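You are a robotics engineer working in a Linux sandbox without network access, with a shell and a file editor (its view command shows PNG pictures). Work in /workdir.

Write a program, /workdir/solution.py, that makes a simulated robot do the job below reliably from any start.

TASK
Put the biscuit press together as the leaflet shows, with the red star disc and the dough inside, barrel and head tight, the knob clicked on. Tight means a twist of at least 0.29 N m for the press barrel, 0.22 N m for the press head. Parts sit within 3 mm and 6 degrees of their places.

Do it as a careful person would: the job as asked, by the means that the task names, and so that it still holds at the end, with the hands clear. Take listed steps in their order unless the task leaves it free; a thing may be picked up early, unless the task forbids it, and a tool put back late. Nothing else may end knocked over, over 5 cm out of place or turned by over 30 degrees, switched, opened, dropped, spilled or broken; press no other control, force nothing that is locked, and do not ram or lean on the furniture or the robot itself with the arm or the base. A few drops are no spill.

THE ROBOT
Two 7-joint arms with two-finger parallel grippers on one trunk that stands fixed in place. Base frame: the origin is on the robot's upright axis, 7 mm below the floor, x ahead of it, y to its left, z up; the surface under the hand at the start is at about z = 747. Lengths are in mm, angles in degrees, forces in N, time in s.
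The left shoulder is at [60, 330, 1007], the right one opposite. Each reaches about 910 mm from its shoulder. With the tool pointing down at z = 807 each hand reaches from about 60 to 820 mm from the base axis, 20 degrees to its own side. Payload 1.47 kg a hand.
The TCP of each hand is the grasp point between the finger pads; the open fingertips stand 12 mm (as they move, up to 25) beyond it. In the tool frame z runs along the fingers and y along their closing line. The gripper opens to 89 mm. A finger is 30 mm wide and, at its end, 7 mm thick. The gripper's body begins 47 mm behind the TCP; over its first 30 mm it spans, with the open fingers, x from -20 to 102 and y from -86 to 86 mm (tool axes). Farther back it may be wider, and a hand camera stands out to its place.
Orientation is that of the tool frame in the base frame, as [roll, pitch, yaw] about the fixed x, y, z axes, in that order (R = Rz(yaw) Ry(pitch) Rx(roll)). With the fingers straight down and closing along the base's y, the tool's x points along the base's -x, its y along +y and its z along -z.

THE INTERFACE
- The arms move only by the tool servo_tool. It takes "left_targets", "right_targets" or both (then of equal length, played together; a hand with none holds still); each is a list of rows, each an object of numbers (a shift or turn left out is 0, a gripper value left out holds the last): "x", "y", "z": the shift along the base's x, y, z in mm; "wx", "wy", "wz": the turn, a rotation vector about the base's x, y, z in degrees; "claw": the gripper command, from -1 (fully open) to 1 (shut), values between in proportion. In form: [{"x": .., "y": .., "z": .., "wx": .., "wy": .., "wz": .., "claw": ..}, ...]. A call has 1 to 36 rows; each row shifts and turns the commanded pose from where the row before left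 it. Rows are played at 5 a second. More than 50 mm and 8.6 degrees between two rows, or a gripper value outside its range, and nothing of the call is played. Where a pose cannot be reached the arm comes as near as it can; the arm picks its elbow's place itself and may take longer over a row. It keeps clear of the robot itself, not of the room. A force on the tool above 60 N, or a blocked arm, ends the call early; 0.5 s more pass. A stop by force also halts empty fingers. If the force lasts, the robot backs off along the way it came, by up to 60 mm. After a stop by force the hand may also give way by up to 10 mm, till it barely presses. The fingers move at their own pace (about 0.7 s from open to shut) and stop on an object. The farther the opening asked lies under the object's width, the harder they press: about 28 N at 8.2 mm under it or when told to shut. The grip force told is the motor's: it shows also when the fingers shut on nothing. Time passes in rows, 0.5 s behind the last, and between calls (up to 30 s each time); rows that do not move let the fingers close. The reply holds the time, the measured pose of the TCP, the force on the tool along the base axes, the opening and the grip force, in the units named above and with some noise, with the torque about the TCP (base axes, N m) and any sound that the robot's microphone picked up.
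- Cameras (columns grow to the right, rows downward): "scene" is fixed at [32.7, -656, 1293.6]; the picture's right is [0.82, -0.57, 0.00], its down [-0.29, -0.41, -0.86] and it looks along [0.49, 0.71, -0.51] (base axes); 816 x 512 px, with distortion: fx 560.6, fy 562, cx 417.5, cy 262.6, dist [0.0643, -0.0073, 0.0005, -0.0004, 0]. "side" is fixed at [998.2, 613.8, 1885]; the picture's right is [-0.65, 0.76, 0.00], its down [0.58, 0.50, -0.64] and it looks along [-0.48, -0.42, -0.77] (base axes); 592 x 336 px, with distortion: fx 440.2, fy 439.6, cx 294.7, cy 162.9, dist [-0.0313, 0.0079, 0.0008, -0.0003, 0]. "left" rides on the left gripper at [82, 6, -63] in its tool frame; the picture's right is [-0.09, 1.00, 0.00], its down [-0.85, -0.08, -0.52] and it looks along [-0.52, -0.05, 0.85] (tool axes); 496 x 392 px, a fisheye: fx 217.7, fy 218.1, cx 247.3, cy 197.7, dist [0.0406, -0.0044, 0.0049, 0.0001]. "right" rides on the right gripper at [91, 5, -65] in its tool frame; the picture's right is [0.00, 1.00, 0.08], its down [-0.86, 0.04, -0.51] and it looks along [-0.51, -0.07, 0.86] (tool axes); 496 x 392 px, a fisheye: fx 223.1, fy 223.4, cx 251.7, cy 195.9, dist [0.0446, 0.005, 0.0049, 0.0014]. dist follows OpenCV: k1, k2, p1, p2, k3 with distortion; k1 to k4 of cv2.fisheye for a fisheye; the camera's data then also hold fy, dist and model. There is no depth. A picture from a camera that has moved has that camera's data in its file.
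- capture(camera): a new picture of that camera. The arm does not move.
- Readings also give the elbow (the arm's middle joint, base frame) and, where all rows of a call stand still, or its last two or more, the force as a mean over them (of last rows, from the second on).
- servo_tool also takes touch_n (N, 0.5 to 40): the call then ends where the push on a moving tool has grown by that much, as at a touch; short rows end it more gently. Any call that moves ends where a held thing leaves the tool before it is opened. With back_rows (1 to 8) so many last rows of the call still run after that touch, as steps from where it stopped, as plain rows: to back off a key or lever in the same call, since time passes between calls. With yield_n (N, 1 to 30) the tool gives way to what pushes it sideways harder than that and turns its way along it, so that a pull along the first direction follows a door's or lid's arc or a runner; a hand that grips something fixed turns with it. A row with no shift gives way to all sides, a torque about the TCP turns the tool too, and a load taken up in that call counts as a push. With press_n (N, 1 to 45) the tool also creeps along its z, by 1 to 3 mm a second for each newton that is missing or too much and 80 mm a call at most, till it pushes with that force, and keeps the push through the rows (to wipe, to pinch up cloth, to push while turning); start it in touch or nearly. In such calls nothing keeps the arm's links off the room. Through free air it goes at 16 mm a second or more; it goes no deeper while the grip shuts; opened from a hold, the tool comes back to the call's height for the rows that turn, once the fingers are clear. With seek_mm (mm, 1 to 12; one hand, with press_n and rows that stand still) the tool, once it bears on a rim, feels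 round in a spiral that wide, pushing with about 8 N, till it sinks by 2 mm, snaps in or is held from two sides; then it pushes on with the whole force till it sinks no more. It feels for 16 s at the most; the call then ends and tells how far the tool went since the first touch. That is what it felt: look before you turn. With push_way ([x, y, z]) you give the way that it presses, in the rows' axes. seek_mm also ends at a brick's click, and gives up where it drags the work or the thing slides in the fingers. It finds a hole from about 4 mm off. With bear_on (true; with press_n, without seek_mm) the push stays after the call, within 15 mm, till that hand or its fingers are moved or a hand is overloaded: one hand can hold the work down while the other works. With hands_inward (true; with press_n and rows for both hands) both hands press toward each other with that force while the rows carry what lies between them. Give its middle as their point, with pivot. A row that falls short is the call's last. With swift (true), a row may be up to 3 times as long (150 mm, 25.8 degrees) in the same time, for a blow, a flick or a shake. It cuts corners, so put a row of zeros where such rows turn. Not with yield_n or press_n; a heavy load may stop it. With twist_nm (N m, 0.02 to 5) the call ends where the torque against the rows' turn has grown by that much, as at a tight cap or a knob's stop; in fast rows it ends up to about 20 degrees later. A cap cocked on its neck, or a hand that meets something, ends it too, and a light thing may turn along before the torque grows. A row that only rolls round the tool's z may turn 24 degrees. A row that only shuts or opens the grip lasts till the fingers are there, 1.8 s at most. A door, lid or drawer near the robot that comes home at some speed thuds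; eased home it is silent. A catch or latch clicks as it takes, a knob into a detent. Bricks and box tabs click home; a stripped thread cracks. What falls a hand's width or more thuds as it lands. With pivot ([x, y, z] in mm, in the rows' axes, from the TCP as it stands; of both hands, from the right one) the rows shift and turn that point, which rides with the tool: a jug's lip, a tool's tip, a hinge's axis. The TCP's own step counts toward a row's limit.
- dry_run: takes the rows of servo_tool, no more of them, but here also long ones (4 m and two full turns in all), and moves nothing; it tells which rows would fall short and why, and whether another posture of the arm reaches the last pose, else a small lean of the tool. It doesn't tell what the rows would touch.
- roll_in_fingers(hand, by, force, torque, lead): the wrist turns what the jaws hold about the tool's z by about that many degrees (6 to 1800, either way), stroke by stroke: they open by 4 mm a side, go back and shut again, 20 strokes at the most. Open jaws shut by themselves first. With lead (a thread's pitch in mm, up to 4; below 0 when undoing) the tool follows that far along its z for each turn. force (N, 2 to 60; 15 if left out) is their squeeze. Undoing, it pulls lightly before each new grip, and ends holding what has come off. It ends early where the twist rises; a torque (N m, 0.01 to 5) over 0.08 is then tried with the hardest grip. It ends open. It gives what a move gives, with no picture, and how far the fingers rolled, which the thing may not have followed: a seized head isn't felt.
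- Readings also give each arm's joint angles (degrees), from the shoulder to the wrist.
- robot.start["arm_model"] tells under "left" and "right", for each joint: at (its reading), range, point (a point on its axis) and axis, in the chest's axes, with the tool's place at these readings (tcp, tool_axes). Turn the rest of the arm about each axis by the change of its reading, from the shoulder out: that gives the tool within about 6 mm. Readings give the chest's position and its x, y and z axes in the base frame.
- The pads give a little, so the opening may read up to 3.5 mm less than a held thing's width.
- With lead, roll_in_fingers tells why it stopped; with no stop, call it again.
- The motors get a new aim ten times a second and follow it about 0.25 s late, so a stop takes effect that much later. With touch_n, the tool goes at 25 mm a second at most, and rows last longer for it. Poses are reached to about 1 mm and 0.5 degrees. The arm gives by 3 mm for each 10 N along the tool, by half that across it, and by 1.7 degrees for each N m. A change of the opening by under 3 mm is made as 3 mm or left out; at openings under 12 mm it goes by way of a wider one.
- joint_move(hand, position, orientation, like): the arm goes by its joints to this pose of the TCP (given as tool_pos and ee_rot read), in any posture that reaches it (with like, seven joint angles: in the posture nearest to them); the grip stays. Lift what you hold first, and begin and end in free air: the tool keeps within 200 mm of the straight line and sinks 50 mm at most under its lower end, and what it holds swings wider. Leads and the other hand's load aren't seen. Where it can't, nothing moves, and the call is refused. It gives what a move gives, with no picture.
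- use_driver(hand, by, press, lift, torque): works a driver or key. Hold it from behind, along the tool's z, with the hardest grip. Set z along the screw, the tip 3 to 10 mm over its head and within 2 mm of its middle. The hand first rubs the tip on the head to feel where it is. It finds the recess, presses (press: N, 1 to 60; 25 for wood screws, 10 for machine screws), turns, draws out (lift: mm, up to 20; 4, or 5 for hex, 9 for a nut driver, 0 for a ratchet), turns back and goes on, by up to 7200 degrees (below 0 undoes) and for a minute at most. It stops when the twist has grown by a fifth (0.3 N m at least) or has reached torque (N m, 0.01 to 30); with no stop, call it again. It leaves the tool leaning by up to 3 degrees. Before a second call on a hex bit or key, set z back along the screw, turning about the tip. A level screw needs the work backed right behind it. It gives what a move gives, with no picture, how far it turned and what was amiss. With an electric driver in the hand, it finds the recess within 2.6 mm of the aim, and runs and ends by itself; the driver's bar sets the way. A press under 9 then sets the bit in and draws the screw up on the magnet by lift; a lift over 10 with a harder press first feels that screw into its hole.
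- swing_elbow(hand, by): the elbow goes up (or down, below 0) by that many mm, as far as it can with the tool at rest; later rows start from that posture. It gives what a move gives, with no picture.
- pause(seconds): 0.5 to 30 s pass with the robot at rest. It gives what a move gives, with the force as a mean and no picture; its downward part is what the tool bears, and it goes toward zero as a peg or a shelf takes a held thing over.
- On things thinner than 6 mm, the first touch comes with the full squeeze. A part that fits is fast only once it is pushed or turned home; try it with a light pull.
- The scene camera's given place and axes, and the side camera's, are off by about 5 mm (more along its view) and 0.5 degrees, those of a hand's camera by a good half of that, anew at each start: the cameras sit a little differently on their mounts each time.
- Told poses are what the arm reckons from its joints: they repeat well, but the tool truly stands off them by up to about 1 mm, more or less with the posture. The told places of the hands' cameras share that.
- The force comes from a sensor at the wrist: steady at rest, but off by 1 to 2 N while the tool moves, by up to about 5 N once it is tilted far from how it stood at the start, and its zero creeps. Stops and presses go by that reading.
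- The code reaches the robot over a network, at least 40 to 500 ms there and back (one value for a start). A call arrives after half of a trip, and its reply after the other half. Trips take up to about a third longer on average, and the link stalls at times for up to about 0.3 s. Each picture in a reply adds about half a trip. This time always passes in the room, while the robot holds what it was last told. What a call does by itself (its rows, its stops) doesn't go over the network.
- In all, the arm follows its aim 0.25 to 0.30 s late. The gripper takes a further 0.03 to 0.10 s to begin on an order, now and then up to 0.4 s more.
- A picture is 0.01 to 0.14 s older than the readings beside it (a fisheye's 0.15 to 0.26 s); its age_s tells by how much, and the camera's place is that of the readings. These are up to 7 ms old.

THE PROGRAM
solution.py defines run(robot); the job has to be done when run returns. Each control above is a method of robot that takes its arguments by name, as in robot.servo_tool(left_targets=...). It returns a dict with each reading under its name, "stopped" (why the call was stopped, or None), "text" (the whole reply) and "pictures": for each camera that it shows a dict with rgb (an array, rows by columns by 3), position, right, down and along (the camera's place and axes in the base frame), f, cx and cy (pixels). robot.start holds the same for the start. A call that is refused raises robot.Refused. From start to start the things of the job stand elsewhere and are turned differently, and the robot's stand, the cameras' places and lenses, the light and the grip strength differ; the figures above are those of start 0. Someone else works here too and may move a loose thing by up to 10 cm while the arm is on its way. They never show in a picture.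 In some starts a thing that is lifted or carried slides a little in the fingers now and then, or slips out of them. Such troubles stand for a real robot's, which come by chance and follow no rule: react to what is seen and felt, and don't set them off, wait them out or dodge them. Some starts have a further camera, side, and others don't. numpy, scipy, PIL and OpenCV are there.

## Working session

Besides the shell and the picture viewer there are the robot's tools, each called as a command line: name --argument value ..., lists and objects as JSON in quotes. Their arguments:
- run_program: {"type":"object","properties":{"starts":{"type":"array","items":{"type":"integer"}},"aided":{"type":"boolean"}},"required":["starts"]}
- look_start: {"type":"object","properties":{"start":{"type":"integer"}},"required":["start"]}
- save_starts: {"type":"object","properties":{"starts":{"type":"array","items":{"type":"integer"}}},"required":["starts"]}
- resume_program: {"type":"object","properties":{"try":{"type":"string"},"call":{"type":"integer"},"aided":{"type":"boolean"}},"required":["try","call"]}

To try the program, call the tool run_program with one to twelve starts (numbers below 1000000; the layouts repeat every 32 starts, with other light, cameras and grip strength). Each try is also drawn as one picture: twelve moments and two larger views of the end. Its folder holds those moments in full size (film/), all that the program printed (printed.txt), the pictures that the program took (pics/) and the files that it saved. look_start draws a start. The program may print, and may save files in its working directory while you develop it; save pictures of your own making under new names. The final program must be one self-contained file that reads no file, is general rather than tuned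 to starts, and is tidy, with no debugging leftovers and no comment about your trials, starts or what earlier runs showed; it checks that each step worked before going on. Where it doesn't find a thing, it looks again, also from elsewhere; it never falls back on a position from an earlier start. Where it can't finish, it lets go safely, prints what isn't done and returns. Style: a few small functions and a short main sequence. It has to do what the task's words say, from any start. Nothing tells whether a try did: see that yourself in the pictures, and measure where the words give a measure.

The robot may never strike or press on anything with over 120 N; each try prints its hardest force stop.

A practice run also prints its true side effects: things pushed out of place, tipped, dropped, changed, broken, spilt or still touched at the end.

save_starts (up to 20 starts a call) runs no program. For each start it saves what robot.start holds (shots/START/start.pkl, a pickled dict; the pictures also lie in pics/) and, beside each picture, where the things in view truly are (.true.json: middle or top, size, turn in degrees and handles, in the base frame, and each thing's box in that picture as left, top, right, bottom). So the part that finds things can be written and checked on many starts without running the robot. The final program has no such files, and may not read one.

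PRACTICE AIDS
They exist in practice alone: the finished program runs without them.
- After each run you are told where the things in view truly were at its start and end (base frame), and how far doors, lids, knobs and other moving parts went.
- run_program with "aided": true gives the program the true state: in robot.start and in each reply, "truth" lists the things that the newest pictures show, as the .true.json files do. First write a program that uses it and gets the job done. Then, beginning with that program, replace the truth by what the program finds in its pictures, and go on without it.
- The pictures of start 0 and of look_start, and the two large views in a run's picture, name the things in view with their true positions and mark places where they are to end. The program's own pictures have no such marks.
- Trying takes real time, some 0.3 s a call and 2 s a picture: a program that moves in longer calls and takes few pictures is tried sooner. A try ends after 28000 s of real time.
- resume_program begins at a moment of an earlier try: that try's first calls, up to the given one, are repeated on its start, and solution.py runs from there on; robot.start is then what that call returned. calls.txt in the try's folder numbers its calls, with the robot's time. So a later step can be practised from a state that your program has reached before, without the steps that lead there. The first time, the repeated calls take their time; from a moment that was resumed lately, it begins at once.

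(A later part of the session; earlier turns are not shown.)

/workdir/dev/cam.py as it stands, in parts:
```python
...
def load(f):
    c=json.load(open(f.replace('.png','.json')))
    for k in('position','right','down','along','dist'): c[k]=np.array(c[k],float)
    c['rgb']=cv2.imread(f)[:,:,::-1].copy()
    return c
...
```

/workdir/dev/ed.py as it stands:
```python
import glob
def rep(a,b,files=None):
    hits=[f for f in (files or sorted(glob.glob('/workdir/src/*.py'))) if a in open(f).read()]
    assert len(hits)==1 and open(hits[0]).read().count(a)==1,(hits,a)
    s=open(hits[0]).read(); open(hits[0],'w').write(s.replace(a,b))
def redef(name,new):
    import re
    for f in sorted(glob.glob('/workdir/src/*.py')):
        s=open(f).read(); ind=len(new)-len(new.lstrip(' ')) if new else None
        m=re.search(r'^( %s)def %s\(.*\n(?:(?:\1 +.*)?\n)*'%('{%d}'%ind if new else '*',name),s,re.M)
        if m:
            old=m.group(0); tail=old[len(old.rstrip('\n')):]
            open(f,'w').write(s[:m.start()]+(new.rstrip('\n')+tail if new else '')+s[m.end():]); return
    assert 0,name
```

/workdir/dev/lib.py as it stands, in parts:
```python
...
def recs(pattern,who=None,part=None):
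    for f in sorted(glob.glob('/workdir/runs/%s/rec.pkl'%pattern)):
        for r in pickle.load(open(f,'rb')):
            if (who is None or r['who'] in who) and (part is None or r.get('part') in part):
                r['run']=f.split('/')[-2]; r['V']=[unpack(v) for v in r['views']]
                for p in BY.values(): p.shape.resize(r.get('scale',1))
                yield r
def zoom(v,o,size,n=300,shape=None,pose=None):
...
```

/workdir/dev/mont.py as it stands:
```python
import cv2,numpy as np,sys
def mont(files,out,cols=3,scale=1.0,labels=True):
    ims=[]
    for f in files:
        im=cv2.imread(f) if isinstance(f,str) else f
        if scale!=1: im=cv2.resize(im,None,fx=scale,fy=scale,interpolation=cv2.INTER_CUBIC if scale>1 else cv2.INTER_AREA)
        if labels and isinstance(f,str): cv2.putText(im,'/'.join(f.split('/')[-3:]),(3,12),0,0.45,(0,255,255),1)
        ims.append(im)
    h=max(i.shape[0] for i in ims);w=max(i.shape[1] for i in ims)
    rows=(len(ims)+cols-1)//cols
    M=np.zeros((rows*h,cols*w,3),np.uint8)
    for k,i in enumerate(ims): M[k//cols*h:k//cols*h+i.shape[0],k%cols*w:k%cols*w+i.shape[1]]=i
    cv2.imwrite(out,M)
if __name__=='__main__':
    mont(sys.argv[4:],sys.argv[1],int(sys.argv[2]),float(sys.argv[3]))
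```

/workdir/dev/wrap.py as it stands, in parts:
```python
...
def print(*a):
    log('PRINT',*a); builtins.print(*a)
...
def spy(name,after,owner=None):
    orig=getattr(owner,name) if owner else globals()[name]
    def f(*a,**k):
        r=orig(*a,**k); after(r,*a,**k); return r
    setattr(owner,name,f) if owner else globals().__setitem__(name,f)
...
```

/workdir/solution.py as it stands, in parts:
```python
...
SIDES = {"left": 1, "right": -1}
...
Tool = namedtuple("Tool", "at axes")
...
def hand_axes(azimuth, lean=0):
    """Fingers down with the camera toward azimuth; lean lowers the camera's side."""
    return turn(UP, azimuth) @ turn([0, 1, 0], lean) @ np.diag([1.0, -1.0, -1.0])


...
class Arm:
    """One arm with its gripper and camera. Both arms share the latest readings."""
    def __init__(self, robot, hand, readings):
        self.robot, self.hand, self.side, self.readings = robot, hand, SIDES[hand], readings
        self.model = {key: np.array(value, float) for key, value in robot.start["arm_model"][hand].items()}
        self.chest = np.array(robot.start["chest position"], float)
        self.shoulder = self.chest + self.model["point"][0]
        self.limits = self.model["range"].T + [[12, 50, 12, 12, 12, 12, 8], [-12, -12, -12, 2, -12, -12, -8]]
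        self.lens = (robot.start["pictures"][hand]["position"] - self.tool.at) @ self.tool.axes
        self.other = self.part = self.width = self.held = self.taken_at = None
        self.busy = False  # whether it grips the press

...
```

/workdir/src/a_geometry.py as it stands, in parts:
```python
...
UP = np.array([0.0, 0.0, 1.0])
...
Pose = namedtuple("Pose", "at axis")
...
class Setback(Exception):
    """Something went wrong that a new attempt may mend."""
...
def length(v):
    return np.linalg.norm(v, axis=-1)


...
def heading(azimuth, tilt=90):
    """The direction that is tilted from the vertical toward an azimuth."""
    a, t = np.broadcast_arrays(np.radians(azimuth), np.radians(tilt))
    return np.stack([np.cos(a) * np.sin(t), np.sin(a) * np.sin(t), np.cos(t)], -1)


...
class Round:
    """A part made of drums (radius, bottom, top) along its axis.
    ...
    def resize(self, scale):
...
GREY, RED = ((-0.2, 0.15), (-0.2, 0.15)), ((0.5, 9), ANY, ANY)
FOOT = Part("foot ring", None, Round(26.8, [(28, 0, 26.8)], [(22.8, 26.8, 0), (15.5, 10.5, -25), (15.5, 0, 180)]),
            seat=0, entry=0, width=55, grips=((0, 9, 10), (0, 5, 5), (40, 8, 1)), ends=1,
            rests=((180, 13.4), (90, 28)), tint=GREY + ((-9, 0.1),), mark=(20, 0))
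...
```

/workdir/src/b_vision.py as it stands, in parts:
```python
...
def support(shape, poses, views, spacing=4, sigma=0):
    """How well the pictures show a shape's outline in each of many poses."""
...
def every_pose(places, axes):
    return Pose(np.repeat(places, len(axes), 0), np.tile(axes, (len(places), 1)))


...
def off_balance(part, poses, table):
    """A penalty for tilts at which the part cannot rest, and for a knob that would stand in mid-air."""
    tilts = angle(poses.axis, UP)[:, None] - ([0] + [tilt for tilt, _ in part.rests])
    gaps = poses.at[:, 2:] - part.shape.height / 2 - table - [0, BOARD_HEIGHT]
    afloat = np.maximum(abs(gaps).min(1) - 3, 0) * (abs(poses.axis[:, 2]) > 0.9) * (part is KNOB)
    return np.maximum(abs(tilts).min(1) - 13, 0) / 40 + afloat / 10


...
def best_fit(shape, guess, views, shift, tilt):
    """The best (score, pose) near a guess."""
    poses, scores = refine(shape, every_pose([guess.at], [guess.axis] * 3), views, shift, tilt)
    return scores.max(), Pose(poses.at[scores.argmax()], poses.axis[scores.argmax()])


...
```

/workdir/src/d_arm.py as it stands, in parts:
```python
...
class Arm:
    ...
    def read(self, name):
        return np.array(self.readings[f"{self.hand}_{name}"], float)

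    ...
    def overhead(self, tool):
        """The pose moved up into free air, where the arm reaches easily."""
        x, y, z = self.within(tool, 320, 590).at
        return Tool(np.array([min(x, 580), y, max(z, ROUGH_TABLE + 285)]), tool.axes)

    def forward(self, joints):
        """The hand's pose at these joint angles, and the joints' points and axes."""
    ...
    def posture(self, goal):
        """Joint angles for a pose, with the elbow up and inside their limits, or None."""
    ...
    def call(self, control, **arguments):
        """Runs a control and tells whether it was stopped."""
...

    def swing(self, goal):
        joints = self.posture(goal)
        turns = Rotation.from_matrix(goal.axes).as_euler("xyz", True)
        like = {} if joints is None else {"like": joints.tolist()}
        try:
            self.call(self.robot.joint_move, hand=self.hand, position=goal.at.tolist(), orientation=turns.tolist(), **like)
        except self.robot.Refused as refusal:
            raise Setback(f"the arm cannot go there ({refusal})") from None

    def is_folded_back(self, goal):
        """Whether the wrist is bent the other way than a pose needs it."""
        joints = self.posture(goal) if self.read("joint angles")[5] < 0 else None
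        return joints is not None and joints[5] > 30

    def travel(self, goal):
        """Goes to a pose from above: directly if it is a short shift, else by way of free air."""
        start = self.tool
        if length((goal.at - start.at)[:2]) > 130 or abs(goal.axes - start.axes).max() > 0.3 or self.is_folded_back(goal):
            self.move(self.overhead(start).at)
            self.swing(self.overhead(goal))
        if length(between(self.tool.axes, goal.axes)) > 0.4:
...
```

```bash
cd /workdir && f(){ tail -n +11 $1 | grep -v "^.\{9\} *feel False\|grip True" | sed "s/right hand out of reach, approached as far as the arm can/OOR/; s/  */ /g" | cut -c1-175; }; f runs/056_start84/log.txt | awk '!s[substr($0,9)]++' | head -75; echo; f runs/056_start57/log.txt | awk '!s[substr($0,9)]++' | head -70
```

```text
 54 96 ===== knob 1
 54 96 choose plan_grasp cost 12.4 [ 600.1 -323.9 768. ] x [0.2 0.5 0.8] z [ 0.3 0.8 -0.6] [53. 37.] gaps [ 1.2 27.9 30. ]
 62 140 see pick knob s 0.82 oc 0.00 d [0.2 0.8 2.4] err [0.2 1.2 0. ] tilt 180/180
 62 140 choose plan_grasp cost 10.5 [ 601.6 -323.6 770.4] x [0.1 0.6 0.8] z [ 0.2 0.8 -0.6] [53. 37.] gaps [ 3.8 30. 30. ]
 68 149 see pick knob s 0.91 oc 0.00 d [ 0.1 -0.4 1.8] err [0.3 0.7 1.8] tilt 180/180
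 71 158 choose <genexpr> cost 8.2 [ 550. -331.9 768.6] x [-0. -0.7 -0.7] z [ 0. 0.7 -0.7] [50.1] gaps [ 1.2 30. 30. ]
 71 158 choose <genexpr> cost 8.2 [ 525. -331.9 768.6] x [-0. -0.7 -0.7] z [ 0. 0.7 -0.7] [50.1] gaps [ 1.2 30. 30. ]
 71 158 choose <genexpr> cost 8.9 [ 575. -331.9 768.6] x [-0. -0.7 -0.7] z [ 0. 0.7 -0.7] [50.1] gaps [ 1.2 30. 30. ]
 71 158 choose <genexpr> cost 8.3 [ 500. -331.9 768.6] x [-0. -0.7 -0.7] z [ 0. 0.7 -0.7] [50.1] gaps [ 1.2 30. 30. ]
 71 158 choose <genexpr> cost 10.8 [ 600. -331.9 768.6] x [-0. -0.7 -0.7] z [ 0. 0.7 -0.7] [50.1] gaps [ 1.2 30. 30. ]
 71 158 choose <genexpr> cost 12.8 [ 625. -306.9 768.6] x [-0. -0.7 -0.7] z [ 0. 0.7 -0.7] [50.1] gaps [ 1.2 25.1 30. ]
 74 174 feel True short [ 0.4 -0. 9.8] held err [0.4 0.7 0.1] 80
 76 177 PRINT knob: laid down
 77 179 choose plan_grasp cost 4.7 [ 550.4 -294.1 778.4] x [ 0. -0.6 0.8] z [ 0. -0.8 -0.6] [53.2 37.2] gaps [ 8. 10.9 22.4]
 85 192 UNSEEN pick knob s -0.08 oc 0.48 d [0. 0. 0.] err [-26.6 30.7 6.1] tilt 80/59
 102 221 SEARCH knob 4 0.71 [ 578.1 -347.1 757.2] [ 1.1 -0.1 -0.8] tilt 61/59
 102 221 PRINT knob: it was not where it had been
 102 221 choose plan_grasp cost 12.7 [ 594.1 -345.1 778. ] x [ 0.9 0.1 -0.5] z [-0.5 -0.1 -0.9] [53.2 37.2] gaps [ 9.1 29.3 30. ]
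 105 231 servo right [609.6, -395.2, 977.8] F [0.2, 0.4, 0.2] {'OOR': 'row 3 (row 3: the arm is stretched; short by 18.0 mm and 0.0 degrees)'}
 110 237 see pick knob s 0.82 oc 0.00 d [-0.9 -0.3 0.5] err [ 0.2 -0.5 -0.3] tilt 56/59
 110 237 choose plan_grasp cost 8.3 [ 594. -342.4 775.4] x [-0.7 -0.2 0.7] z [-0.6 -0.2 -0.8] [53.2 37.2] gaps [ 6.8 20.2 30. ]
 113 247 servo right [576.0, -329.7, 986.2] F [0.1, 0.3, -0.4] {'OOR': 'row 3 (row 3: the arm is stretched; short by 46.0 mm and 0.0 degrees)'}
 115 251 servo right [606.2, -332.4, 865.3] F [0.0, 0.2, -0.4] {'OOR': 'row 3 (row 3: the arm is stretched; short by 12.0 mm and 0.0 degrees)'}
 117 253 see pick knob s 0.60 oc 0.00 d [-0.3 0.3 1.9] err [-0.1 -0.2 1.6] tilt 62/59
 120 265 choose <genexpr> cost -1.1 [ 550. -319.7 777.9] x [-0. -1. -0.3] z [ 0. 0.3 -1. ] [50.8] gaps [11.7 30. 30. ]
 120 265 choose <genexpr> cost -1.1 [ 525. -319.7 777.9] x [-0. -1. -0.3] z [ 0. 0.3 -1. ] [50.8] gaps [11.7 30. 30. ]
 120 265 choose <genexpr> cost -1.1 [ 575. -319.7 777.9] x [-0. -1. -0.3] z [ 0. 0.3 -1. ] [50.8] gaps [11.7 30. 30. ]
 120 265 choose <genexpr> cost -1.1 [ 500. -319.7 777.9] x [-0. -1. -0.3] z [ 0. 0.3 -1. ] [50.8] gaps [11.7 30. 30. ]
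 120 265 choose <genexpr> cost -1.0 [ 600. -319.7 777.9] x [-0. -1. -0.3] z [ 0. 0.3 -1. ] [50.8] gaps [11.7 30. 30. ]
 120 265 choose <genexpr> cost 0.4 [ 623.3 -294.3 777.9] x [-0.5 -0.8 -0.3] z [ 0.1 0.2 -1. ] [50.8] gaps [ 8.1 11.7 30. ]
 122 290 feel True short [-0.5 -0.2 10.8] held err [ 1.5 0.6 -1.1] 10
 140 319 SEARCH knob 4 0.91 [ 520.8 -318.8 754.6] [-0.2 0.2 -1.4] tilt 13/0
 140 319 ===== foot ring 0
 142 326 choose plan_grasp cost 12.3 [532.3 179.6 766.6] x [-0.2 -0.6 0.8] z [-0.3 -0.8 -0.6] [70.9 54.9] gaps [ 1.2 11.7 30. ]
 150 340 see pick foot ring s 0.79 oc 0.00 d [-0.5 -0.7 1. ] err [-1.7 1.3 -2.1] tilt 180/0
 150 340 choose plan_grasp cost 10.5 [518.8 181.7 764.3] x [ 0.4 -0.4 0.8] z [ 0.6 -0.6 -0.6] [70.9 54.9] gaps [-1. 9.6 19.9]
 157 353 see pick foot ring s 0.77 oc 0.00 d [-0.6 -0. 1.7] err [-2.3 1.3 -0.4] tilt 180/0
 160 362 choose <genexpr> cost 4.8 [555.3 242.9 783.6] x [ 0.4 0.7 -0.6] z [-0.3 -0.5 -0.8] [67.2] gaps [ 8.8 18.7 26.5]
 160 362 choose <genexpr> cost 3.8 [530.3 242.9 783.6] x [ 0.4 0.7 -0.6] z [-0.3 -0.5 -0.8] [67.2] gaps [ 9.4 18.7 21.9]
 160 362 choose <genexpr> cost 4.6 [555.3 217.9 783.6] x [ 0.4 0.7 -0.6] z [-0.3 -0.5 -0.8] [67.2] gaps [13.2 18.7 30. ]
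 160 362 choose <genexpr> cost 3.8 [530.3 217.9 783.6] x [ 0.4 0.7 -0.6] z [-0.3 -0.5 -0.8] [67.2] gaps [ 8.8 18.7 30. ]
 160 362 choose <genexpr> cost 5.7 [580.3 242.9 783.6] x [ 0.4 0.7 -0.6] z [-0.3 -0.5 -0.8] [67.2] gaps [10.1 18.7 30. ]
 160 362 choose <genexpr> cost 3.6 [500. 244.3 783.6] x [ 0. 0.8 -0.6] z [-0. -0.6 -0.8] [67.2] gaps [12.8 13.5 13.7]
 161 372 FOLDED [-44.7 53.5 53.4 96.9 172.9 -48. -89.9]
 163 374 REFUSED joint_move it found no way there; nothing moved {'hand': 'left', 'position': [499.9999999990081, 244.30867731870507, 1032.0], 'orientation': [180.0, 34.999958
 163 374 PRINT foot ring: the arm cannot go there (it found no way there; nothing moved)
 164 382 FOLDED [-52.2 65.8 72.4 98.8 147.2 -52.2 -68.6]
 167 393 FOLDED [-52.1 65. 71.6 98.9 148.3 -51.6 -69.1]
 169 395 choose <genexpr> cost 4.8 [555.3 242.9 783.6] x [ 0.4 0.7 -0.6] z [-0.3 -0.5 -0.8] [66.8] gaps [ 8.8 18.6 26.5]
 169 395 choose <genexpr> cost 3.8 [530.3 242.9 783.6] x [ 0.4 0.7 -0.6] z [-0.3 -0.5 -0.8] [66.8] gaps [ 9.3 18.6 21.9]
 169 395 choose <genexpr> cost 4.6 [555.3 217.9 783.6] x [ 0.4 0.7 -0.6] z [-0.3 -0.5 -0.8] [66.8] gaps [13.4 18.6 30. ]
 169 395 choose <genexpr> cost 3.8 [530.3 217.9 783.6] x [ 0.4 0.7 -0.6] z [-0.3 -0.5 -0.8] [66.8] gaps [ 8.8 18.6 30. ]
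 169 395 choose <genexpr> cost 5.7 [580.3 242.9 783.6] x [ 0.4 0.7 -0.6] z [-0.3 -0.5 -0.8] [66.8] gaps [10. 18.6 30. ]
 169 395 choose <genexpr> cost 3.6 [500. 244.3 783.6] x [ 0. 0.8 -0.6] z [-0. -0.6 -0.8] [66.8] gaps [13. 13.5 13.7]
 170 403 FOLDED [-52.2 65.6 72.2 98.9 147.5 -52.1 -68.4]
 173 412 servo left [497.9, 243.1, 854.9] F [0.6, -0.8, 0.4] row 8 (left hand): the held thing left the tool {'heard': 'thud'}
 191 444 SEARCH foot ring 4 0.44 [501. 286.5 764.5] [ 13. 343.5 0.5] tilt 80/160
 245 543 SEARCH foot ring 20 0.71 [487.3 -55.4 762.8] [-0.7 1.6 -1.2] tilt 13/160
 245 543 PRINT foot ring: it slipped from the fingers
 245 543 PRINT 5 attempts failed
 261 578 SEARCH foot ring 4 0.78 [486.9 -57.7 754.6] [-1.1 -0.7 -9.4] tilt 167/160
 261 578 ===== foot ring 1
 277 607 SEARCH foot ring 4 0.78 [487.2 -58.1 755.8] [-0.8 -1.1 -8.2] tilt 167/160
 277 607 PRINT foot ring: there was no room to take it
 293 637 SEARCH foot ring 4 0.78 [487.4 -58.5 756.1] [-0.6 -1.5 -7.9] tilt 166/160
 309 666 SEARCH foot ring 4 0.76 [487.6 -58.1 755.8] [-0.4 -1.1 -8.2] tilt 166/160
 326 697 SEARCH foot ring 4 0.77 [487.4 -58.4 755.5] [-0.6 -1.4 -8.5] tilt 166/160
 342 727 SEARCH foot ring 4 0.76 [487.1 -57.9 754.6] [-0.9 -0.9 -9.4] tilt 168/160
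 358 757 SEARCH foot ring 4 0.79 [487.4 -58.3 756.6] [-0.6 -1.3 -7.4] tilt 167/160
 358 757 ===== head 0
 358 757 choose plan_grasp cost 11.2 [ 359.9 -166.5 774.8] x [-0.6 0.2 0.8] z [-0.8 0.2 -0.6] [70.1 54.1] gaps [-1.1 8.9 23.3]
 366 775 see pick head s 1.03 oc 0.00 d [-0.7 0.8 1.4] err [-1.1 1. -0.4] tilt 180/0
 366 775 choose plan_grasp cost 10.3 [ 355.4 -172.5 776. ] x [-0.4 0.4 0.8] z [-0.6 0.6 -0.6] [70.1 54.1] gaps [-1. 10.7 30. ]
 373 788 see pick head s 0.86 oc 0.00 d [ 0.7 0.4 -0.2] err [-0.4 1.4 -0.6] tilt 180/0
 374 793 feel True short [ 4.1 -3.5 4.3]

 54 98 ===== foot ring 0
 54 98 choose plan_grasp cost 12.9 [408.5 -46.1 768.8] x [-0.2 0.6 0.8] z [-0.2 0.8 -0.6] [69.8 53.8] gaps [ 0.8 11.7 15.2]
 62 141 see pick foot ring s 0.99 oc 0.00 d [-0. -0.1 2.8] err [-0.5 0.3 0.3] tilt 180/0
 62 141 choose plan_grasp cost 7.7 [414. -51.6 767.8] x [-0.3 0.5 0.8] z [-0.4 0.7 -0.6] [69.8 53.8] gaps [ 0.1 14.7 30. ]
 68 151 see pick foot ring s 0.86 oc 0.00 d [ 0.3 -0.3 1.1] err [-0.2 -0. 1.5] tilt 180/0
 71 159 choose <genexpr> cost 8.2 [ 605.4 -145.2 786.1] x [ 0.4 -0.7 -0.6] z [-0.3 0.5 -0.8] [67.] gaps [11.3 19. 21.7]
 71 159 choose <genexpr> cost 6.0 [ 555.4 -120.2 786.1] x [ 0.4 -0.7 -0.6] z [-0.3 0.5 -0.8] [67.] gaps [ 6.5 15.9 19. ]
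 71 159 choose <genexpr> cost 4.5 [ 530.4 -120.2 786.1] x [ 0.4 -0.7 -0.6] z [-0.3 0.5 -0.8] [67.] gaps [ 5.9 16. 19. ]
 71 159 choose <genexpr> cost 7.4 [ 580.4 -120.2 786.1] x [ 0.4 -0.7 -0.6] z [-0.3 0.5 -0.8] [67.] gaps [ 8.5 15.7 19. ]
 71 159 choose <genexpr> cost 9.9 [ 630.4 -145.2 786.1] x [ 0.4 -0.7 -0.6] z [-0.3 0.5 -0.8] [67.] gaps [13.7 19. 19.4]
 71 159 choose <genexpr> cost 4.1 [ 505.4 -120.2 786.1] x [ 0.4 -0.7 -0.6] z [-0.3 0.5 -0.8] [67.] gaps [ 6. 14.6 19. ]
 74 176 feel True short [ 0.1 -0.5 8.3] held err [ 0.1 -1.2 -0.1] 90
 76 180 PRINT foot ring: laid down
 77 181 choose plan_grasp cost 4.4 [489.6 -92.8 784.8] x [ 0.3 -0.6 0.8] z [ 0.4 -0.7 -0.6] [68.8 52.8] gaps [16.2 29.1 30. ]
 85 195 see pick foot ring s 0.44 oc 0.00 d [ 6.1 -1.9 0.1] err [ 3.2 -5.1 0. ] tilt 83/90
 85 195 choose plan_grasp cost 4.3 [496.3 -96.4 787.2] x [ 0.4 -0.6 0.7] z [ 0.3 -0.6 -0.7] [68.8 52.8] gaps [18. 27.9 30. ]
 91 204 see pick foot ring s 0.44 oc 0.00 d [-0.1 0.8 -0.4] err [ 3.1 -4.3 -0.4] tilt 80/90
 94 213 choose <genexpr> cost 2.3 [ 587.6 -128.6 776.7] x [-0.7 0.4 -0.6] z [ 0.6 -0.3 -0.8] [66.5] gaps [ 9.4 12. 23.6]
 94 213 choose <genexpr> cost 0.4 [ 535.7 -110.8 776.7] x [-0.8 0. -0.6] z [ 0.6 -0. -0.8] [66.5] gaps [ 9.4 16.5 30. ]
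 94 213 choose <genexpr> cost 0.4 [ 510.7 -110.8 776.7] x [-0.8 0. -0.6] z [ 0.6 -0. -0.8] [66.5] gaps [ 9.4 12.5 30. ]
 94 213 choose <genexpr> cost 1.2 [ 560.7 -110.8 776.7] x [-0.8 0. -0.6] z [ 0.6 -0. -0.8] [66.5] gaps [ 9.4 20.3 30. ]
 94 213 choose <genexpr> cost 3.0 [ 610.7 -135.8 776.7] x [-0.8 0. -0.6] z [ 0.6 -0. -0.8] [66.5] gaps [ 7.9 9.4 11.5]
 94 213 choose <genexpr> cost 0.7 [ 485.7 -110.8 776.7] x [-0.8 0. -0.6] z [ 0.6 -0. -0.8] [66.5] gaps [ 7.9 9.4 30. ]
 98 245 feel True short [0.1 0.1 6.4] held err [-1.9 -0.7 -6.1] 173
 117 278 SEARCH foot ring 4 0.76 [ 778.5 -154.6 772.9] [226.5 -44.6 12.9] tilt 88/173
 117 278 ===== foot ring 1
 117 278 choose plan_grasp cost 9.8 [ 774.1 -159.9 789.8] x [ 0.1 -1. -0.3] z [ 0.2 0.3 -0.9] [69.8 53.8] gaps [ 6. 13.7 30. ]
 125 295 see pick foot ring s 0.37 oc 0.00 d [-2.6 14.6 -3.2] err [223.9 -30. 9.7] tilt 66/173
 125 295 choose plan_grasp cost 6.5 [ 776.4 -151.4 783.9] x [ 0. -0.8 -0.6] z [-0. 0.6 -0.8] [69.8 53.8] gaps [ 9.8 14.6 30. ]
 128 303 servo right [760.1, -213.6, 959.5] F [0.2, 0.4, -0.1] {'OOR': 'row 5 (row 5: the arm is stretched; short by 21.0 mm and 0.0 degrees)'}
 132 308 UNSEEN pick foot ring s 0.04 oc 0.00 d [0. 0. 0.] err [223.9 -30. 9.7] tilt 66/173
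 135 314 servo right [754.5, -179.6, 897.9] F [0.4, 0.4, -0.3] {'OOR': 'row 1 (row 1: joint 4 at its end (1 is at the shoulder); short by 11.0 mm and 0.0 degrees)'}
 150 338 SEARCH foot ring 4 0.81 [ 550.3 -110.8 756.5] [-1.7 -0.8 -3.5] tilt 1/173
 150 338 PRINT foot ring: it was not where it had been
 150 338 choose plan_grasp cost 0.0 [ 550.7 -110.9 772.8] x [ 1. -0.3 -0. ] z [-0. 0. -1.] [68.8 52.8] gaps [ 7.4 18.5 30. ]
 158 353 see pick foot ring s 0.80 oc 0.00 d [ 0.4 -0.1 0.1] err [-1.2 -0.8 -3.4] tilt 0/173
 158 353 choose plan_grasp cost -0.3 [ 550.8 -110.8 772.9] x [ 0.3 -1. 0. ] z [ 0. 0. -1.] [68.8 52.8] gaps [ 7.9 25.5 30. ]
 165 364 see pick foot ring s 0.87 oc 0.30 d [-0.8 0.4 -0.6] err [-2.1 -0.4 -4. ] tilt 0/173
 168 373 choose <genexpr> cost 2.3 [ 600. -135.7 771.9] x [-0. -1. -0.] z [ 0. 0. -1.] [67.] gaps [ 9.9 25.4 30. ]
 168 373 choose <genexpr> cost -0.4 [ 550. -110.7 771.9] x [-0. -1. -0.] z [ 0. 0. -1.] [67.] gaps [ 9.9 30. 30. ]
 168 373 choose <genexpr> cost -0.4 [ 525. -110.7 771.9] x [-0. -1. -0.] z [ 0. 0. -1.] [67.] gaps [ 9.9 30. 30. ]
 168 373 choose <genexpr> cost 1.2 [ 575. -110.7 771.9] x [-0. -1. -0.] z [ 0. 0. -1.] [67.] gaps [ 9.9 30. 30. ]
 168 373 choose <genexpr> cost 4.2 [ 625. -135.7 771.9] x [-0. -1. -0.] z [ 0. 0. -1.] [67.] gaps [ 9.9 30. 30. ]
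 168 373 choose <genexpr> cost -0.4 [ 500. -110.7 771.9] x [-0. -1. -0.] z [ 0. 0. -1.] [67.] gaps [ 9.9 30. 30. ]
 170 395 feel True short [ 0. -0.1 9.3] held err [-0. 0. -0.3] 180
 188 422 SEARCH foot ring 4 0.72 [ 549.4 -110.3 756.4] [-0.6 0.7 -0.6] tilt 6/180
 188 422 ===== head 0
 188 422 choose plan_grasp cost 13.6 [ 588.5 -241.7 782.8] x [0.5 0.4 0.8] z [ 0.6 0.5 -0.7] [69. 53.] gaps [ 0.5 14.2 18.8]
 196 437 see pick head s 0.94 oc 0.00 d [0.2 0.4 2.3] err [-0.2 0.8 -1.3] tilt 180/0
 196 437 choose plan_grasp cost 12.0 [ 591.6 -245.4 784.3] x [0.1 0.6 0.8] z [ 0.2 0.8 -0.6] [69. 53.] gaps [ 1.5 16.6 30. ]
 203 450 see pick head s 0.89 oc 0.00 d [ 0. -0.8 1.9] err [-0.2 0. 0.6] tilt 180/0
 206 458 choose <genexpr> cost 10.5 [ 634.7 -152.7 779.4] x [ 0.4 -0.7 -0.6] z [-0.3 0.5 -0.8] [65.4] gaps [ 8.9 11.9 20.2]
 206 458 choose <genexpr> cost 11.9 [ 659.7 -152.7 779.4] x [ 0.4 -0.7 -0.6] z [-0.3 0.5 -0.8] [65.4] gaps [11.9 12. 19.4]
 206 458 choose <genexpr> cost 11.4 [ 684.7 -327.7 779.4] x [ 0.4 -0.7 -0.6] z [-0.3 0.5 -0.8] [65.4] gaps [ 6.7 11.9 20.2]
 206 458 choose <genexpr> cost 14.8 [ 700. -255.3 779.4] x [-0. -0.8 -0.6] z [ 0. 0.6 -0.8] [65.4] gaps [11.9 19.7 30. ]
 206 458 choose <genexpr> cost 14.1 [ 700. -280.3 779.4] x [-0. -0.8 -0.6] z [ 0. 0.6 -0.8] [65.4] gaps [11.9 23.7 30. ]
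 206 458 choose <genexpr> cost 13.9 [ 709.7 -227.7 779.4] x [ 0.4 -0.7 -0.6] z [-0.3 0.5 -0.8] [65.4] gaps [11.9 22.2 28.5]
 208 472 feel True short [ 0.4 -0.5 7.1] held err [-0.6 0.7 -0.6] 90
 210 476 PRINT head: laid down
 211 477 choose plan_grasp cost 6.8 [ 617.4 -122.6 782.5] x [ 0.3 -0.6 0.8] z [ 0.4 -0.7 -0.6] [68.8 52.8] gaps [ 8.1 14. 24.5]
 219 490 see pick head s 0.62 oc 0.00 d [-2.6 -3.7 0.6] err [-0.2 -1. -1.1] tilt 91/90
 219 490 choose plan_grasp cost 6.6 [ 614.7 -125.9 782.7] x [ 0.3 -0.5 0.8] z [ 0.4 -0.7 -0.6] [68.8 52.8] gaps [ 9. 14.3 23.6]
 225 499 see pick head s 0.52 oc 0.00 d [-0.5 -0.3 0.6] err [-0.7 -1.3 -0.5] tilt 93/90
 228 508 choose <genexpr> cost 16.7 [ 612.1 -135.8 766.4] x [-0.8 0. -0.6] z [ 0.6 -0. -0.8] [65.8] gaps [-1. 2.4 7. ]
 228 508 choose <genexpr> cost 18.5 [ 643.5 -124.6 766.4] x [-0.4 0.7 -0.6] z [ 0.3 -0.6 -0.8] [65.8] gaps [-1. 6.8 17.8]
 228 508 choose <genexpr> cost 15.8 [ 668.5 -322. 766.4] x [-0.4 -0.7 -0.6] z [ 0.3 0.6 -0.8] [65.8] gaps [-1. 3.2 17.2]
 228 508 choose <genexpr> cost 18.6 [ 700. -248.7 766.4] x [-0. -0.8 -0.6] z [ 0. 0.6 -0.8] [65.8] gaps [-1. 13. 30.]
 228 508 choose <genexpr> cost 18.5 [ 693.5 -249.6 766.4] x [-0.4 0.7 -0.6] z [ 0.3 -0.6 -0.8] [65.8] gaps [-1. 12.1 20.8]
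 228 508 choose <genexpr> cost 18.7 [ 700. -223.7 766.4] x [-0. -0.8 -0.6] z [ 0. 0.6 -0.8] [65.8] gaps [-1. 12.9 30. ]
 230 533 feel True short [-0.2 0.3 12.1] held err [-0.3 0.5 -1. ] 179
```

```bash
cd /workdir && grep -h "FOLDED\|REFUSED" runs/056_start57/log.txt | cut -c1-150 | head -3; grep -c "FOLDED" runs/0{47,50,51,52,54}*/log.txt | grep -v ":0"; grep -l REFUSED runs/0{47,50,51,52,54}*/log.txt; cd dev; cat > t10.py <<'E'
from lib import *
ims=[]
for r in recs('056_start57',None,['foot ring']):
    if r.get('n') in (62,85,188):
        for v in r['V']: ims.append(zoom(v,r['true'],100,250,*((FOOT.shape,Pose(r['true'],UP*(1 if r['n']==62 else -1))) if r['n']!=85 else ())))
mont(ims,'../v/s.png',4)
E
python t10.py
```

```text
 271 615 REFUSED joint_move it found no way there; nothing moved {'hand': 'right', 'position': [576.7110210389176, -156.86310843118065, 1032.0], 'orie
 274 622 REFUSED joint_move it found no way there; nothing moved {'hand': 'right', 'position': [576.7110210389176, -156.86310843118065, 1032.0], 'orie
 277 630 REFUSED joint_move it found no way there; nothing moved {'hand': 'right', 'position': [576.7110210389176, -156.86310843118065, 1032.0], 'orie
```

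View /workdir/v/s.png

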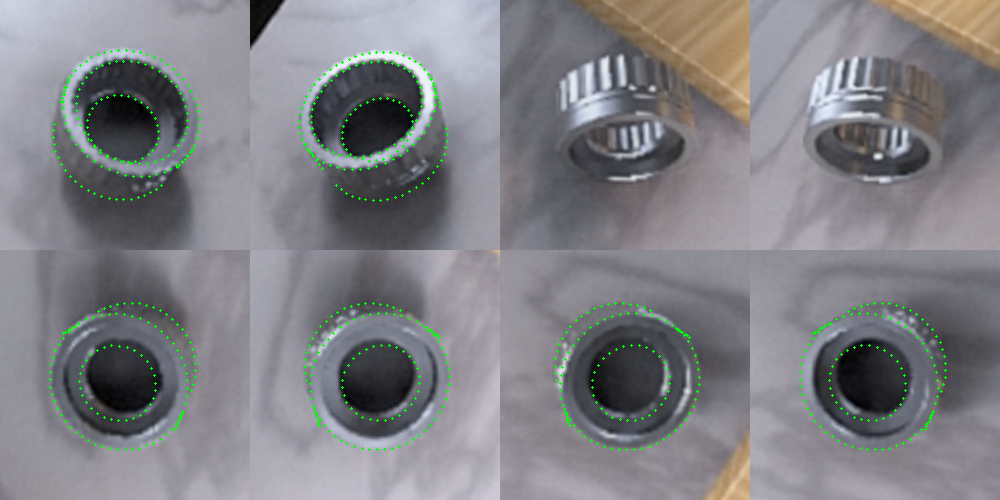

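```bash
cd /workdir/dev && cat > t11.py <<'E'
from lib import *
def F(rims): return FOOT._replace(shape=Round(26.8,[(28,0,26.8)],[(22.8,26.8,0),(15.5,10.5,-25)]+rims))
ks=[FOOT,F([(23,0,180),(15.5,8,205)]),F([(23,0,180),(15.5,8.5,205),(15.5,8.5,205),(15.5,10.5,-25)])]
out=[]
for r in list(recs('056_start*',['pick','search'],['foot ring']))+list(recs('05[24]_start*',['survey'])):
    if r['who']=='survey':
        tr=r['truth']; r['scale']=tr['press barrel']['size'][2]/101.5; r['true']=np.array(tr['press foot ring']['centre']); r['tilt']=0; r['n']=0
    elif r['run'][-2:]=='84' and r['n']>270: continue
    line='%s %d %s %d t%d'%(r['run'][-2:],r['n'],r['who'][:4],len(r['V']),r['tilt']); m=[]
    for k in ks:
        k.shape.resize(r['scale']); P=every_pose([r['true']],heading(np.arange(0,360,10),r['tilt'])); i=support(k.shape,P,r['V'],3,1).argmax()
        s,p=best_fit(k.shape,Pose(P.at[i],P.axis[i]),r['V'],1.5,3); s2,_=best_fit(k.shape,Pose(p.at,-p.axis),r['V'],2.5,3)
        line+=' | %.2f %+.2f e%.0f'%(s,s-s2,length(p.at-r['true'])); m.append(s-s2)
    if r['who']=='survey': out.append(m)
    elif s>.3: print(line)
print((np.sort(out,0)*100).round().T)
E
python t11.py
```

```text
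57 62 pick 2 t0 | 1.00 +0.43 e1 | 1.00 +0.14 e1 | 1.03 +0.23 e1
57 68 pick 1 t0 | 0.86 +0.11 e2 | 0.86 +0.13 e1 | 0.94 +0.10 e2
57 85 pick 2 t90 | 0.56 +0.09 e1 | 0.66 +0.10 e1 | 0.64 +0.18 e1
57 91 pick 1 t90 | 0.74 -0.00 e1 | 0.72 -0.02 e2 | 0.69 +0.00 e2
57 117 sear 4 t173 | 0.60 -0.14 e5 | 0.83 +0.08 e5 | 0.93 +0.12 e5
57 125 pick 2 t173 | 0.65 -0.12 e5 | 0.97 +0.20 e3 | 1.01 +0.33 e3
57 132 pick 1 t173 | 0.63 -0.04 e2 | 0.67 -0.24 e2 | 0.65 +0.06 e2
57 150 sear 4 t173 | 0.75 -0.11 e5 | 1.02 +0.15 e4 | 1.11 +0.25 e4
57 158 pick 2 t173 | 0.69 -0.12 e4 | 0.96 +0.16 e4 | 1.04 +0.26 e4
57 165 pick 1 t173 | 0.81 -0.07 e6 | 0.98 +0.10 e4 | 1.03 +0.19 e3
57 188 sear 4 t180 | 0.74 +0.01 e10 | 0.84 +0.10 e2 | 0.94 +0.15 e2
84 150 pick 2 t0 | 0.82 +0.36 e3 | 0.82 +0.14 e3 | 0.87 +0.19 e3
84 157 pick 1 t0 | 0.78 +0.12 e3 | 0.78 +0.11 e3 | 0.84 +0.13 e3
84 191 sear 4 t160 | 0.35 -0.16 e5 | 0.61 +0.10 e3 | 0.71 +0.09 e3
84 245 sear 20 t160 | 0.75 -0.08 e2 | 0.91 +0.09 e2 | 0.98 +0.13 e2
84 261 sear 4 t160 | 0.95 -0.00 e1 | 1.11 +0.16 e1 | 1.19 +0.26 e1
[[19. 21. 21. 22. 25. 25. 25. 26. 30. 31. 32. 32. 33. 33. 33. 33.]
 [ 2.  2.  4.  4.  5.  5.  5.  5.  6.  6.  7.  7.  7.  7.  7. 10.]
 [ 3.  4.  6.  7.  7.  7.  8.  8.  8.  9. 10. 11. 11. 12. 13. 13.]]
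```

```bash
cd /workdir && grep -m1 REFUSED runs/056_start57/log.txt; grep -m1 REFUSED runs/056_start84/log.txt; grep -B9 -m1 REFUSED runs/056_start57/log.txt | grep -v genexpr | cut -c1-250; sed -n 265,273p runs/056_start57/calls.txt | cut -c1-150; sed -n 160,164p runs/056_start84/calls.txt | cut -c1-150; cd dev; cat > p12.py <<'E'
from ed import *
rep("(15.5, 10.5, -25), (15.5, 0, 180)]","(15.5, 10.5, -25), (23, 0, 180), (15.5, 8, 195)]")
rep("    return np.maximum(abs(tilts).min(1) - 13, 0) / 40 + afloat / 10","    return np.maximum(abs(tilts).min(1) - 13, 0) / 40 + afloat / 10 + 0.04 * (poses.axis[:, 2] < -0.7)")
rep('"""A penalty for tilts at which the part cannot rest, and for a knob that would stand in mid-air."""','"""A penalty for tilts at which the part is unlikely to rest, and for a knob that would stand in mid-air."""')
redef("swing",'''    def swing(self, goal):
        """Goes to a pose by the joints; if the wrist has to turn over, by way of the posture halfway there."""
        joints = self.posture(goal)
        if self.set_joints(goal, joints):
            return
        if joints is not None:
            halfway = (self.read("joint angles") + joints) / 2
            if self.set_joints(self.overhead(self.forward(halfway)[0]), halfway) and self.set_joints(goal, joints):
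                return
        raise Setback("the arm found no way there")

    def set_joints(self, goal, joints):
        turns = Rotation.from_matrix(goal.axes).as_euler("xyz", True)
        like = {} if joints is None else {"like": joints.tolist()}
        try:
            self.call(self.robot.joint_move, hand=self.hand, position=goal.at.tolist(), orientation=turns.tolist(), **like)
        except self.robot.Refused:
            return False
        return True
''')
E
python p12.py
```

```text
 271 615 REFUSED joint_move it found no way there; nothing moved {'hand': 'right', 'position': [576.7110210389176, -156.86310843118065, 1032.0], 'orientation': [-179.99999999999997, 35.199835579791156, -60.00000000000001], 'like': [4.6026127643385255, 23.642000255273484, 0.0012716961578370307, 79.12798054288064, 31.442707427543475, 93.4749374539389, 61.95830047165257]}
 163 374 REFUSED joint_move it found no way there; nothing moved {'hand': 'left', 'position': [499.9999999990081, 244.30867731870507, 1032.0], 'orientation': [180.0, 34.999958998164416, 90.0], 'like': [-5.791441030467603, -5.712718296631484, 0.003879988476683058, 117.68933695649382, 36.15331436149656, 75.34737672680673, 72.48164614641975]}
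 267 603   grip True 53.0 52.8 27.9
 269 613      servo right [636.8, -221.0, 834.1] F [-0.2, 0.2, -1.4]  {'right hand out of reach, approached as far as the arm can': 'row 11 (row 11: joint 1 at its end (1 is at the shoulder); short by 11.0 mm and 6.0 degrees)'}
 270 615      servo right [584.1, -221.7, 1012.0] F [-0.3, 0.0, -1.0]  {'right hand out of reach, approached as far as the arm can': 'row 5 (row 5: joint 1, 6 at its end (1 is at the shoulder); short by 21.0 mm and 0.0 degrees)'}
 271 615 REFUSED joint_move it found no way there; nothing moved {'hand': 'right', 'position': [576.7110210389176, -156.86310843118065, 1032.0], 'orientation': [-179.99999999999997, 35.199835579791156, -60.00000000000001], 'like': [4.6026127643385255
265 596.4 s capture
266 601.0 s servo_tool
267 603.1 s servo_tool
268 605.3 s servo_tool
269 613.2 s servo_tool
270 615.1 s servo_tool
271 621.4 s servo_tool
272 622.5 s servo_tool
273 629.2 s servo_tool
160 361.5 s servo_tool
161 371.7 s servo_tool
162 373.9 s servo_tool
163 381.9 s servo_tool
164 384.1 s servo_tool
```

```bash
cd /workdir && cat > dev/b7.py <<'E'

def _run(robot):
    readings = dict(robot.start)
    arms = {hand: Arm(robot, hand, readings) for hand in SIDES}
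    arm = min(arms.values(), key=lambda a: a.read('opening'))
    goal = Tool(np.array([500, 244.3, 1032.]), hand_axes(90, 35)) if arm.hand == 'left' else Tool(np.array([576.7, -156.9, 1032.]), hand_axes(-60, 35.2))
    print(arm.read('joint angles'), arm.posture(goal))
    spy('set_joints', lambda r, s, g, j: print(r, g.at, g.axes[:, 2], j, s.read('joint angles'), s.read('elbow')), Arm)
    arm.swing(goal)
E
cat src/*.py dev/wrap.py dev/b7.py | sed 's/self.lens = (robot.start\["pictures"\].*/self.lens = np.array([90,0,-66.])/; s/robot.start\["arm_model"\]\[hand\]/MODEL[hand]/' > solution.py; python - <<'E' >> /workdir/solution.py
import pickle,numpy as np
s=pickle.load(open('/workdir/shots/0/start.pkl','rb'))
print('MODEL=',{h:{k:np.array(v).tolist() for k,v in s['arm_model'][h].items()} for h in ('left','right')})
E
python -c "import solution; print(solution.MODEL['left']['range'])"
```

```text
[[-175.0, 175.0], [-116.0, 118.0], [-175.0, 175.0], [-3.0, 181.0], [-175.0, 175.0], [-95.0, 178.0], [-175.0, 175.0]]
```

resume_program --try "056_start84" --call 162

```text
start 84: the program ran to its end; ended at 375 s after 2 calls; force stops 0; side effects: press foot is still touched; picture: runs/057_start84/film.png
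truly, at the start (base frame, mm): press foot ring middle [531.0, 170.0, 756.0], turned 99.0 degrees; star disc middle [430.0, 431.0, 774.0], turned 78.0 degrees; sealing ring middle [520.0, 417.0, 772.0], turned -72.0 degrees; dough log middle [392.0, 297.0, 768.0], turned -59.0 degrees; plunger middle [505.0, -109.0, 808.0], turned 96.0 degrees; stop collar middle [664.0, -130.0, 750.0], turned 40.0 degrees; press barrel middle [509.0, 315.0, 764.0], turned -164.0 degrees; press head middle [346.0, -163.0, 766.0], turned -139.0 degrees; plunger knob middle [604.0, -315.0, 756.0], turned -91.0 degrees; diamond disc middle [445.0, 377.0, 774.0], turned -72.0 degrees; plunger stand middle [474.0, -168.0, 755.0], turned -87.0 degrees; flower disc middle [409.0, 485.0, 774.0], turned -72.0 degrees; disc stand middle [510.0, 458.0, 757.0], turned -72.0 degrees
truly, at the end (base frame, mm): press foot ring middle [501.0, 233.0, 1018.0], turned 180.0 degrees; star disc middle [430.0, 431.0, 774.0], turned 78.0 degrees; sealing ring middle [520.0, 417.0, 772.0], turned -72.0 degrees; dough log middle [392.0, 297.0, 768.0], turned -59.0 degrees; plunger middle [505.0, -109.0, 808.0], turned 96.0 degrees; stop collar middle [664.0, -130.0, 750.0], turned 40.0 degrees; press barrel middle [509.0, 315.0, 764.0], turned -164.0 degrees; press head middle [346.0, -163.0, 766.0], turned -139.0 degrees; plunger knob middle [521.0, -319.0, 756.0], turned 54.0 degrees; diamond disc middle [445.0, 377.0, 774.0], turned -72.0 degrees; disc stand middle [510.0, 458.0, 757.0], turned -72.0 degrees; flower disc middle [409.0, 485.0, 774.0], turned -72.0 degrees; plunger stand middle [474.0, -168.0, 755.0], turned -87.0 degrees; biscuit press leaflet middle [842.0, 96.0, 875.0], turned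 -93.0 degrees
[-51.5  51.1  87.   81.7 159.7 -75.7 -63.1] [ -5.8  -5.7   0.  117.7  36.2  75.3  72.5]
False [ 500.   244.3 1032. ] [-0.  -0.6 -0.8] [ -5.8  -5.7   0.  117.7  36.2  75.3  72.5] [-51.5  51.1  87.   81.7 159.7 -75.7 -63.1] [ 243.8  477.3 1188.9]
False [ 580.   266.9 1045.9] [ 0.8 -0.3 -0.4] [-28.6  22.7  43.5  99.7  97.9  -0.2   4.7] [-51.5  51.1  87.   81.7 159.7 -75.7 -63.1] [ 243.8  477.3 1188.9]
CRASH <run_path>.Setback: the arm found no way there
```

resume_program --try "056_start57" --call 270

```text
start 57: the program ran to its end; ended at 616 s after 2 calls; force stops 0; side effects: press head is still touched; picture: runs/058_start57/film.png
truly, at the start (base frame, mm): press foot ring middle [407.0, -39.0, 757.0], turned 74.0 degrees; star disc middle [456.0, 386.0, 774.0], turned 40.0 degrees; sealing ring middle [524.0, 317.0, 773.0], turned -104.0 degrees; dough log middle [611.0, 390.0, 785.0], turned -144.0 degrees; plunger middle [440.0, -265.0, 808.0], turned 130.0 degrees; stop collar middle [632.0, -355.0, 752.0], turned -52.0 degrees; press barrel middle [708.0, 378.0, 775.0], turned -68.0 degrees; press head middle [594.0, -238.0, 767.0], turned -6.0 degrees; plunger knob middle [370.0, -310.0, 773.0], turned 30.0 degrees; plunger stand middle [502.0, -261.0, 756.0], turned -101.0 degrees; diamond disc middle [442.0, 327.0, 774.0], turned -104.0 degrees; flower disc middle [469.0, 439.0, 774.0], turned -104.0 degrees; disc stand middle [540.0, 363.0, 759.0], turned -104.0 degrees
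truly, at the end (base frame, mm): press foot ring middle [550.0, -111.0, 757.0], turned 39.0 degrees; star disc middle [456.0, 386.0, 774.0], turned 40.0 degrees; sealing ring middle [524.0, 317.0, 773.0], turned -104.0 degrees; dough log middle [611.0, 390.0, 785.0], turned -144.0 degrees; plunger middle [440.0, -265.0, 808.0], turned 130.0 degrees; stop collar middle [632.0, -355.0, 752.0], turned -52.0 degrees; press barrel middle [708.0, 378.0, 775.0], turned -68.0 degrees; press head middle [577.0, -218.0, 995.0], turned 84.0 degrees; plunger knob middle [370.0, -310.0, 773.0], turned 30.0 degrees; plunger stand middle [502.0, -261.0, 756.0], turned -101.0 degrees; diamond disc middle [442.0, 327.0, 774.0], turned -104.0 degrees; flower disc middle [469.0, 439.0, 774.0], turned -104.0 degrees; disc stand middle [540.0, 363.0, 759.0], turned -104.0 degrees; biscuit press leaflet middle [860.0, 65.0, 877.0], turned -92.0 degrees
[ 175.4  -54.2 -119.1   43.8  128.9  -95.  -122.1] [ 4.6 23.7  0.  79.  31.4 93.5 62. ]
False [ 576.7 -156.9 1032. ] [-0.3  0.5 -0.8] [ 4.6 23.7  0.  79.  31.4 93.5 62. ] [ 175.4  -54.2 -119.1   43.8  128.9  -95.  -122.1] [ 315.1 -304.  1158.1]
False [ 563.7 -311.8 1690.6] [0.8 0.3 0.6] [ 90.  -15.2 -59.5  61.4  80.2  -0.8 -30.1] [ 175.4  -54.2 -119.1   43.8  128.9  -95.  -122.1] [ 315.1 -304.  1158.1]
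CRASH <run_path>.Setback: the arm found no way there
```

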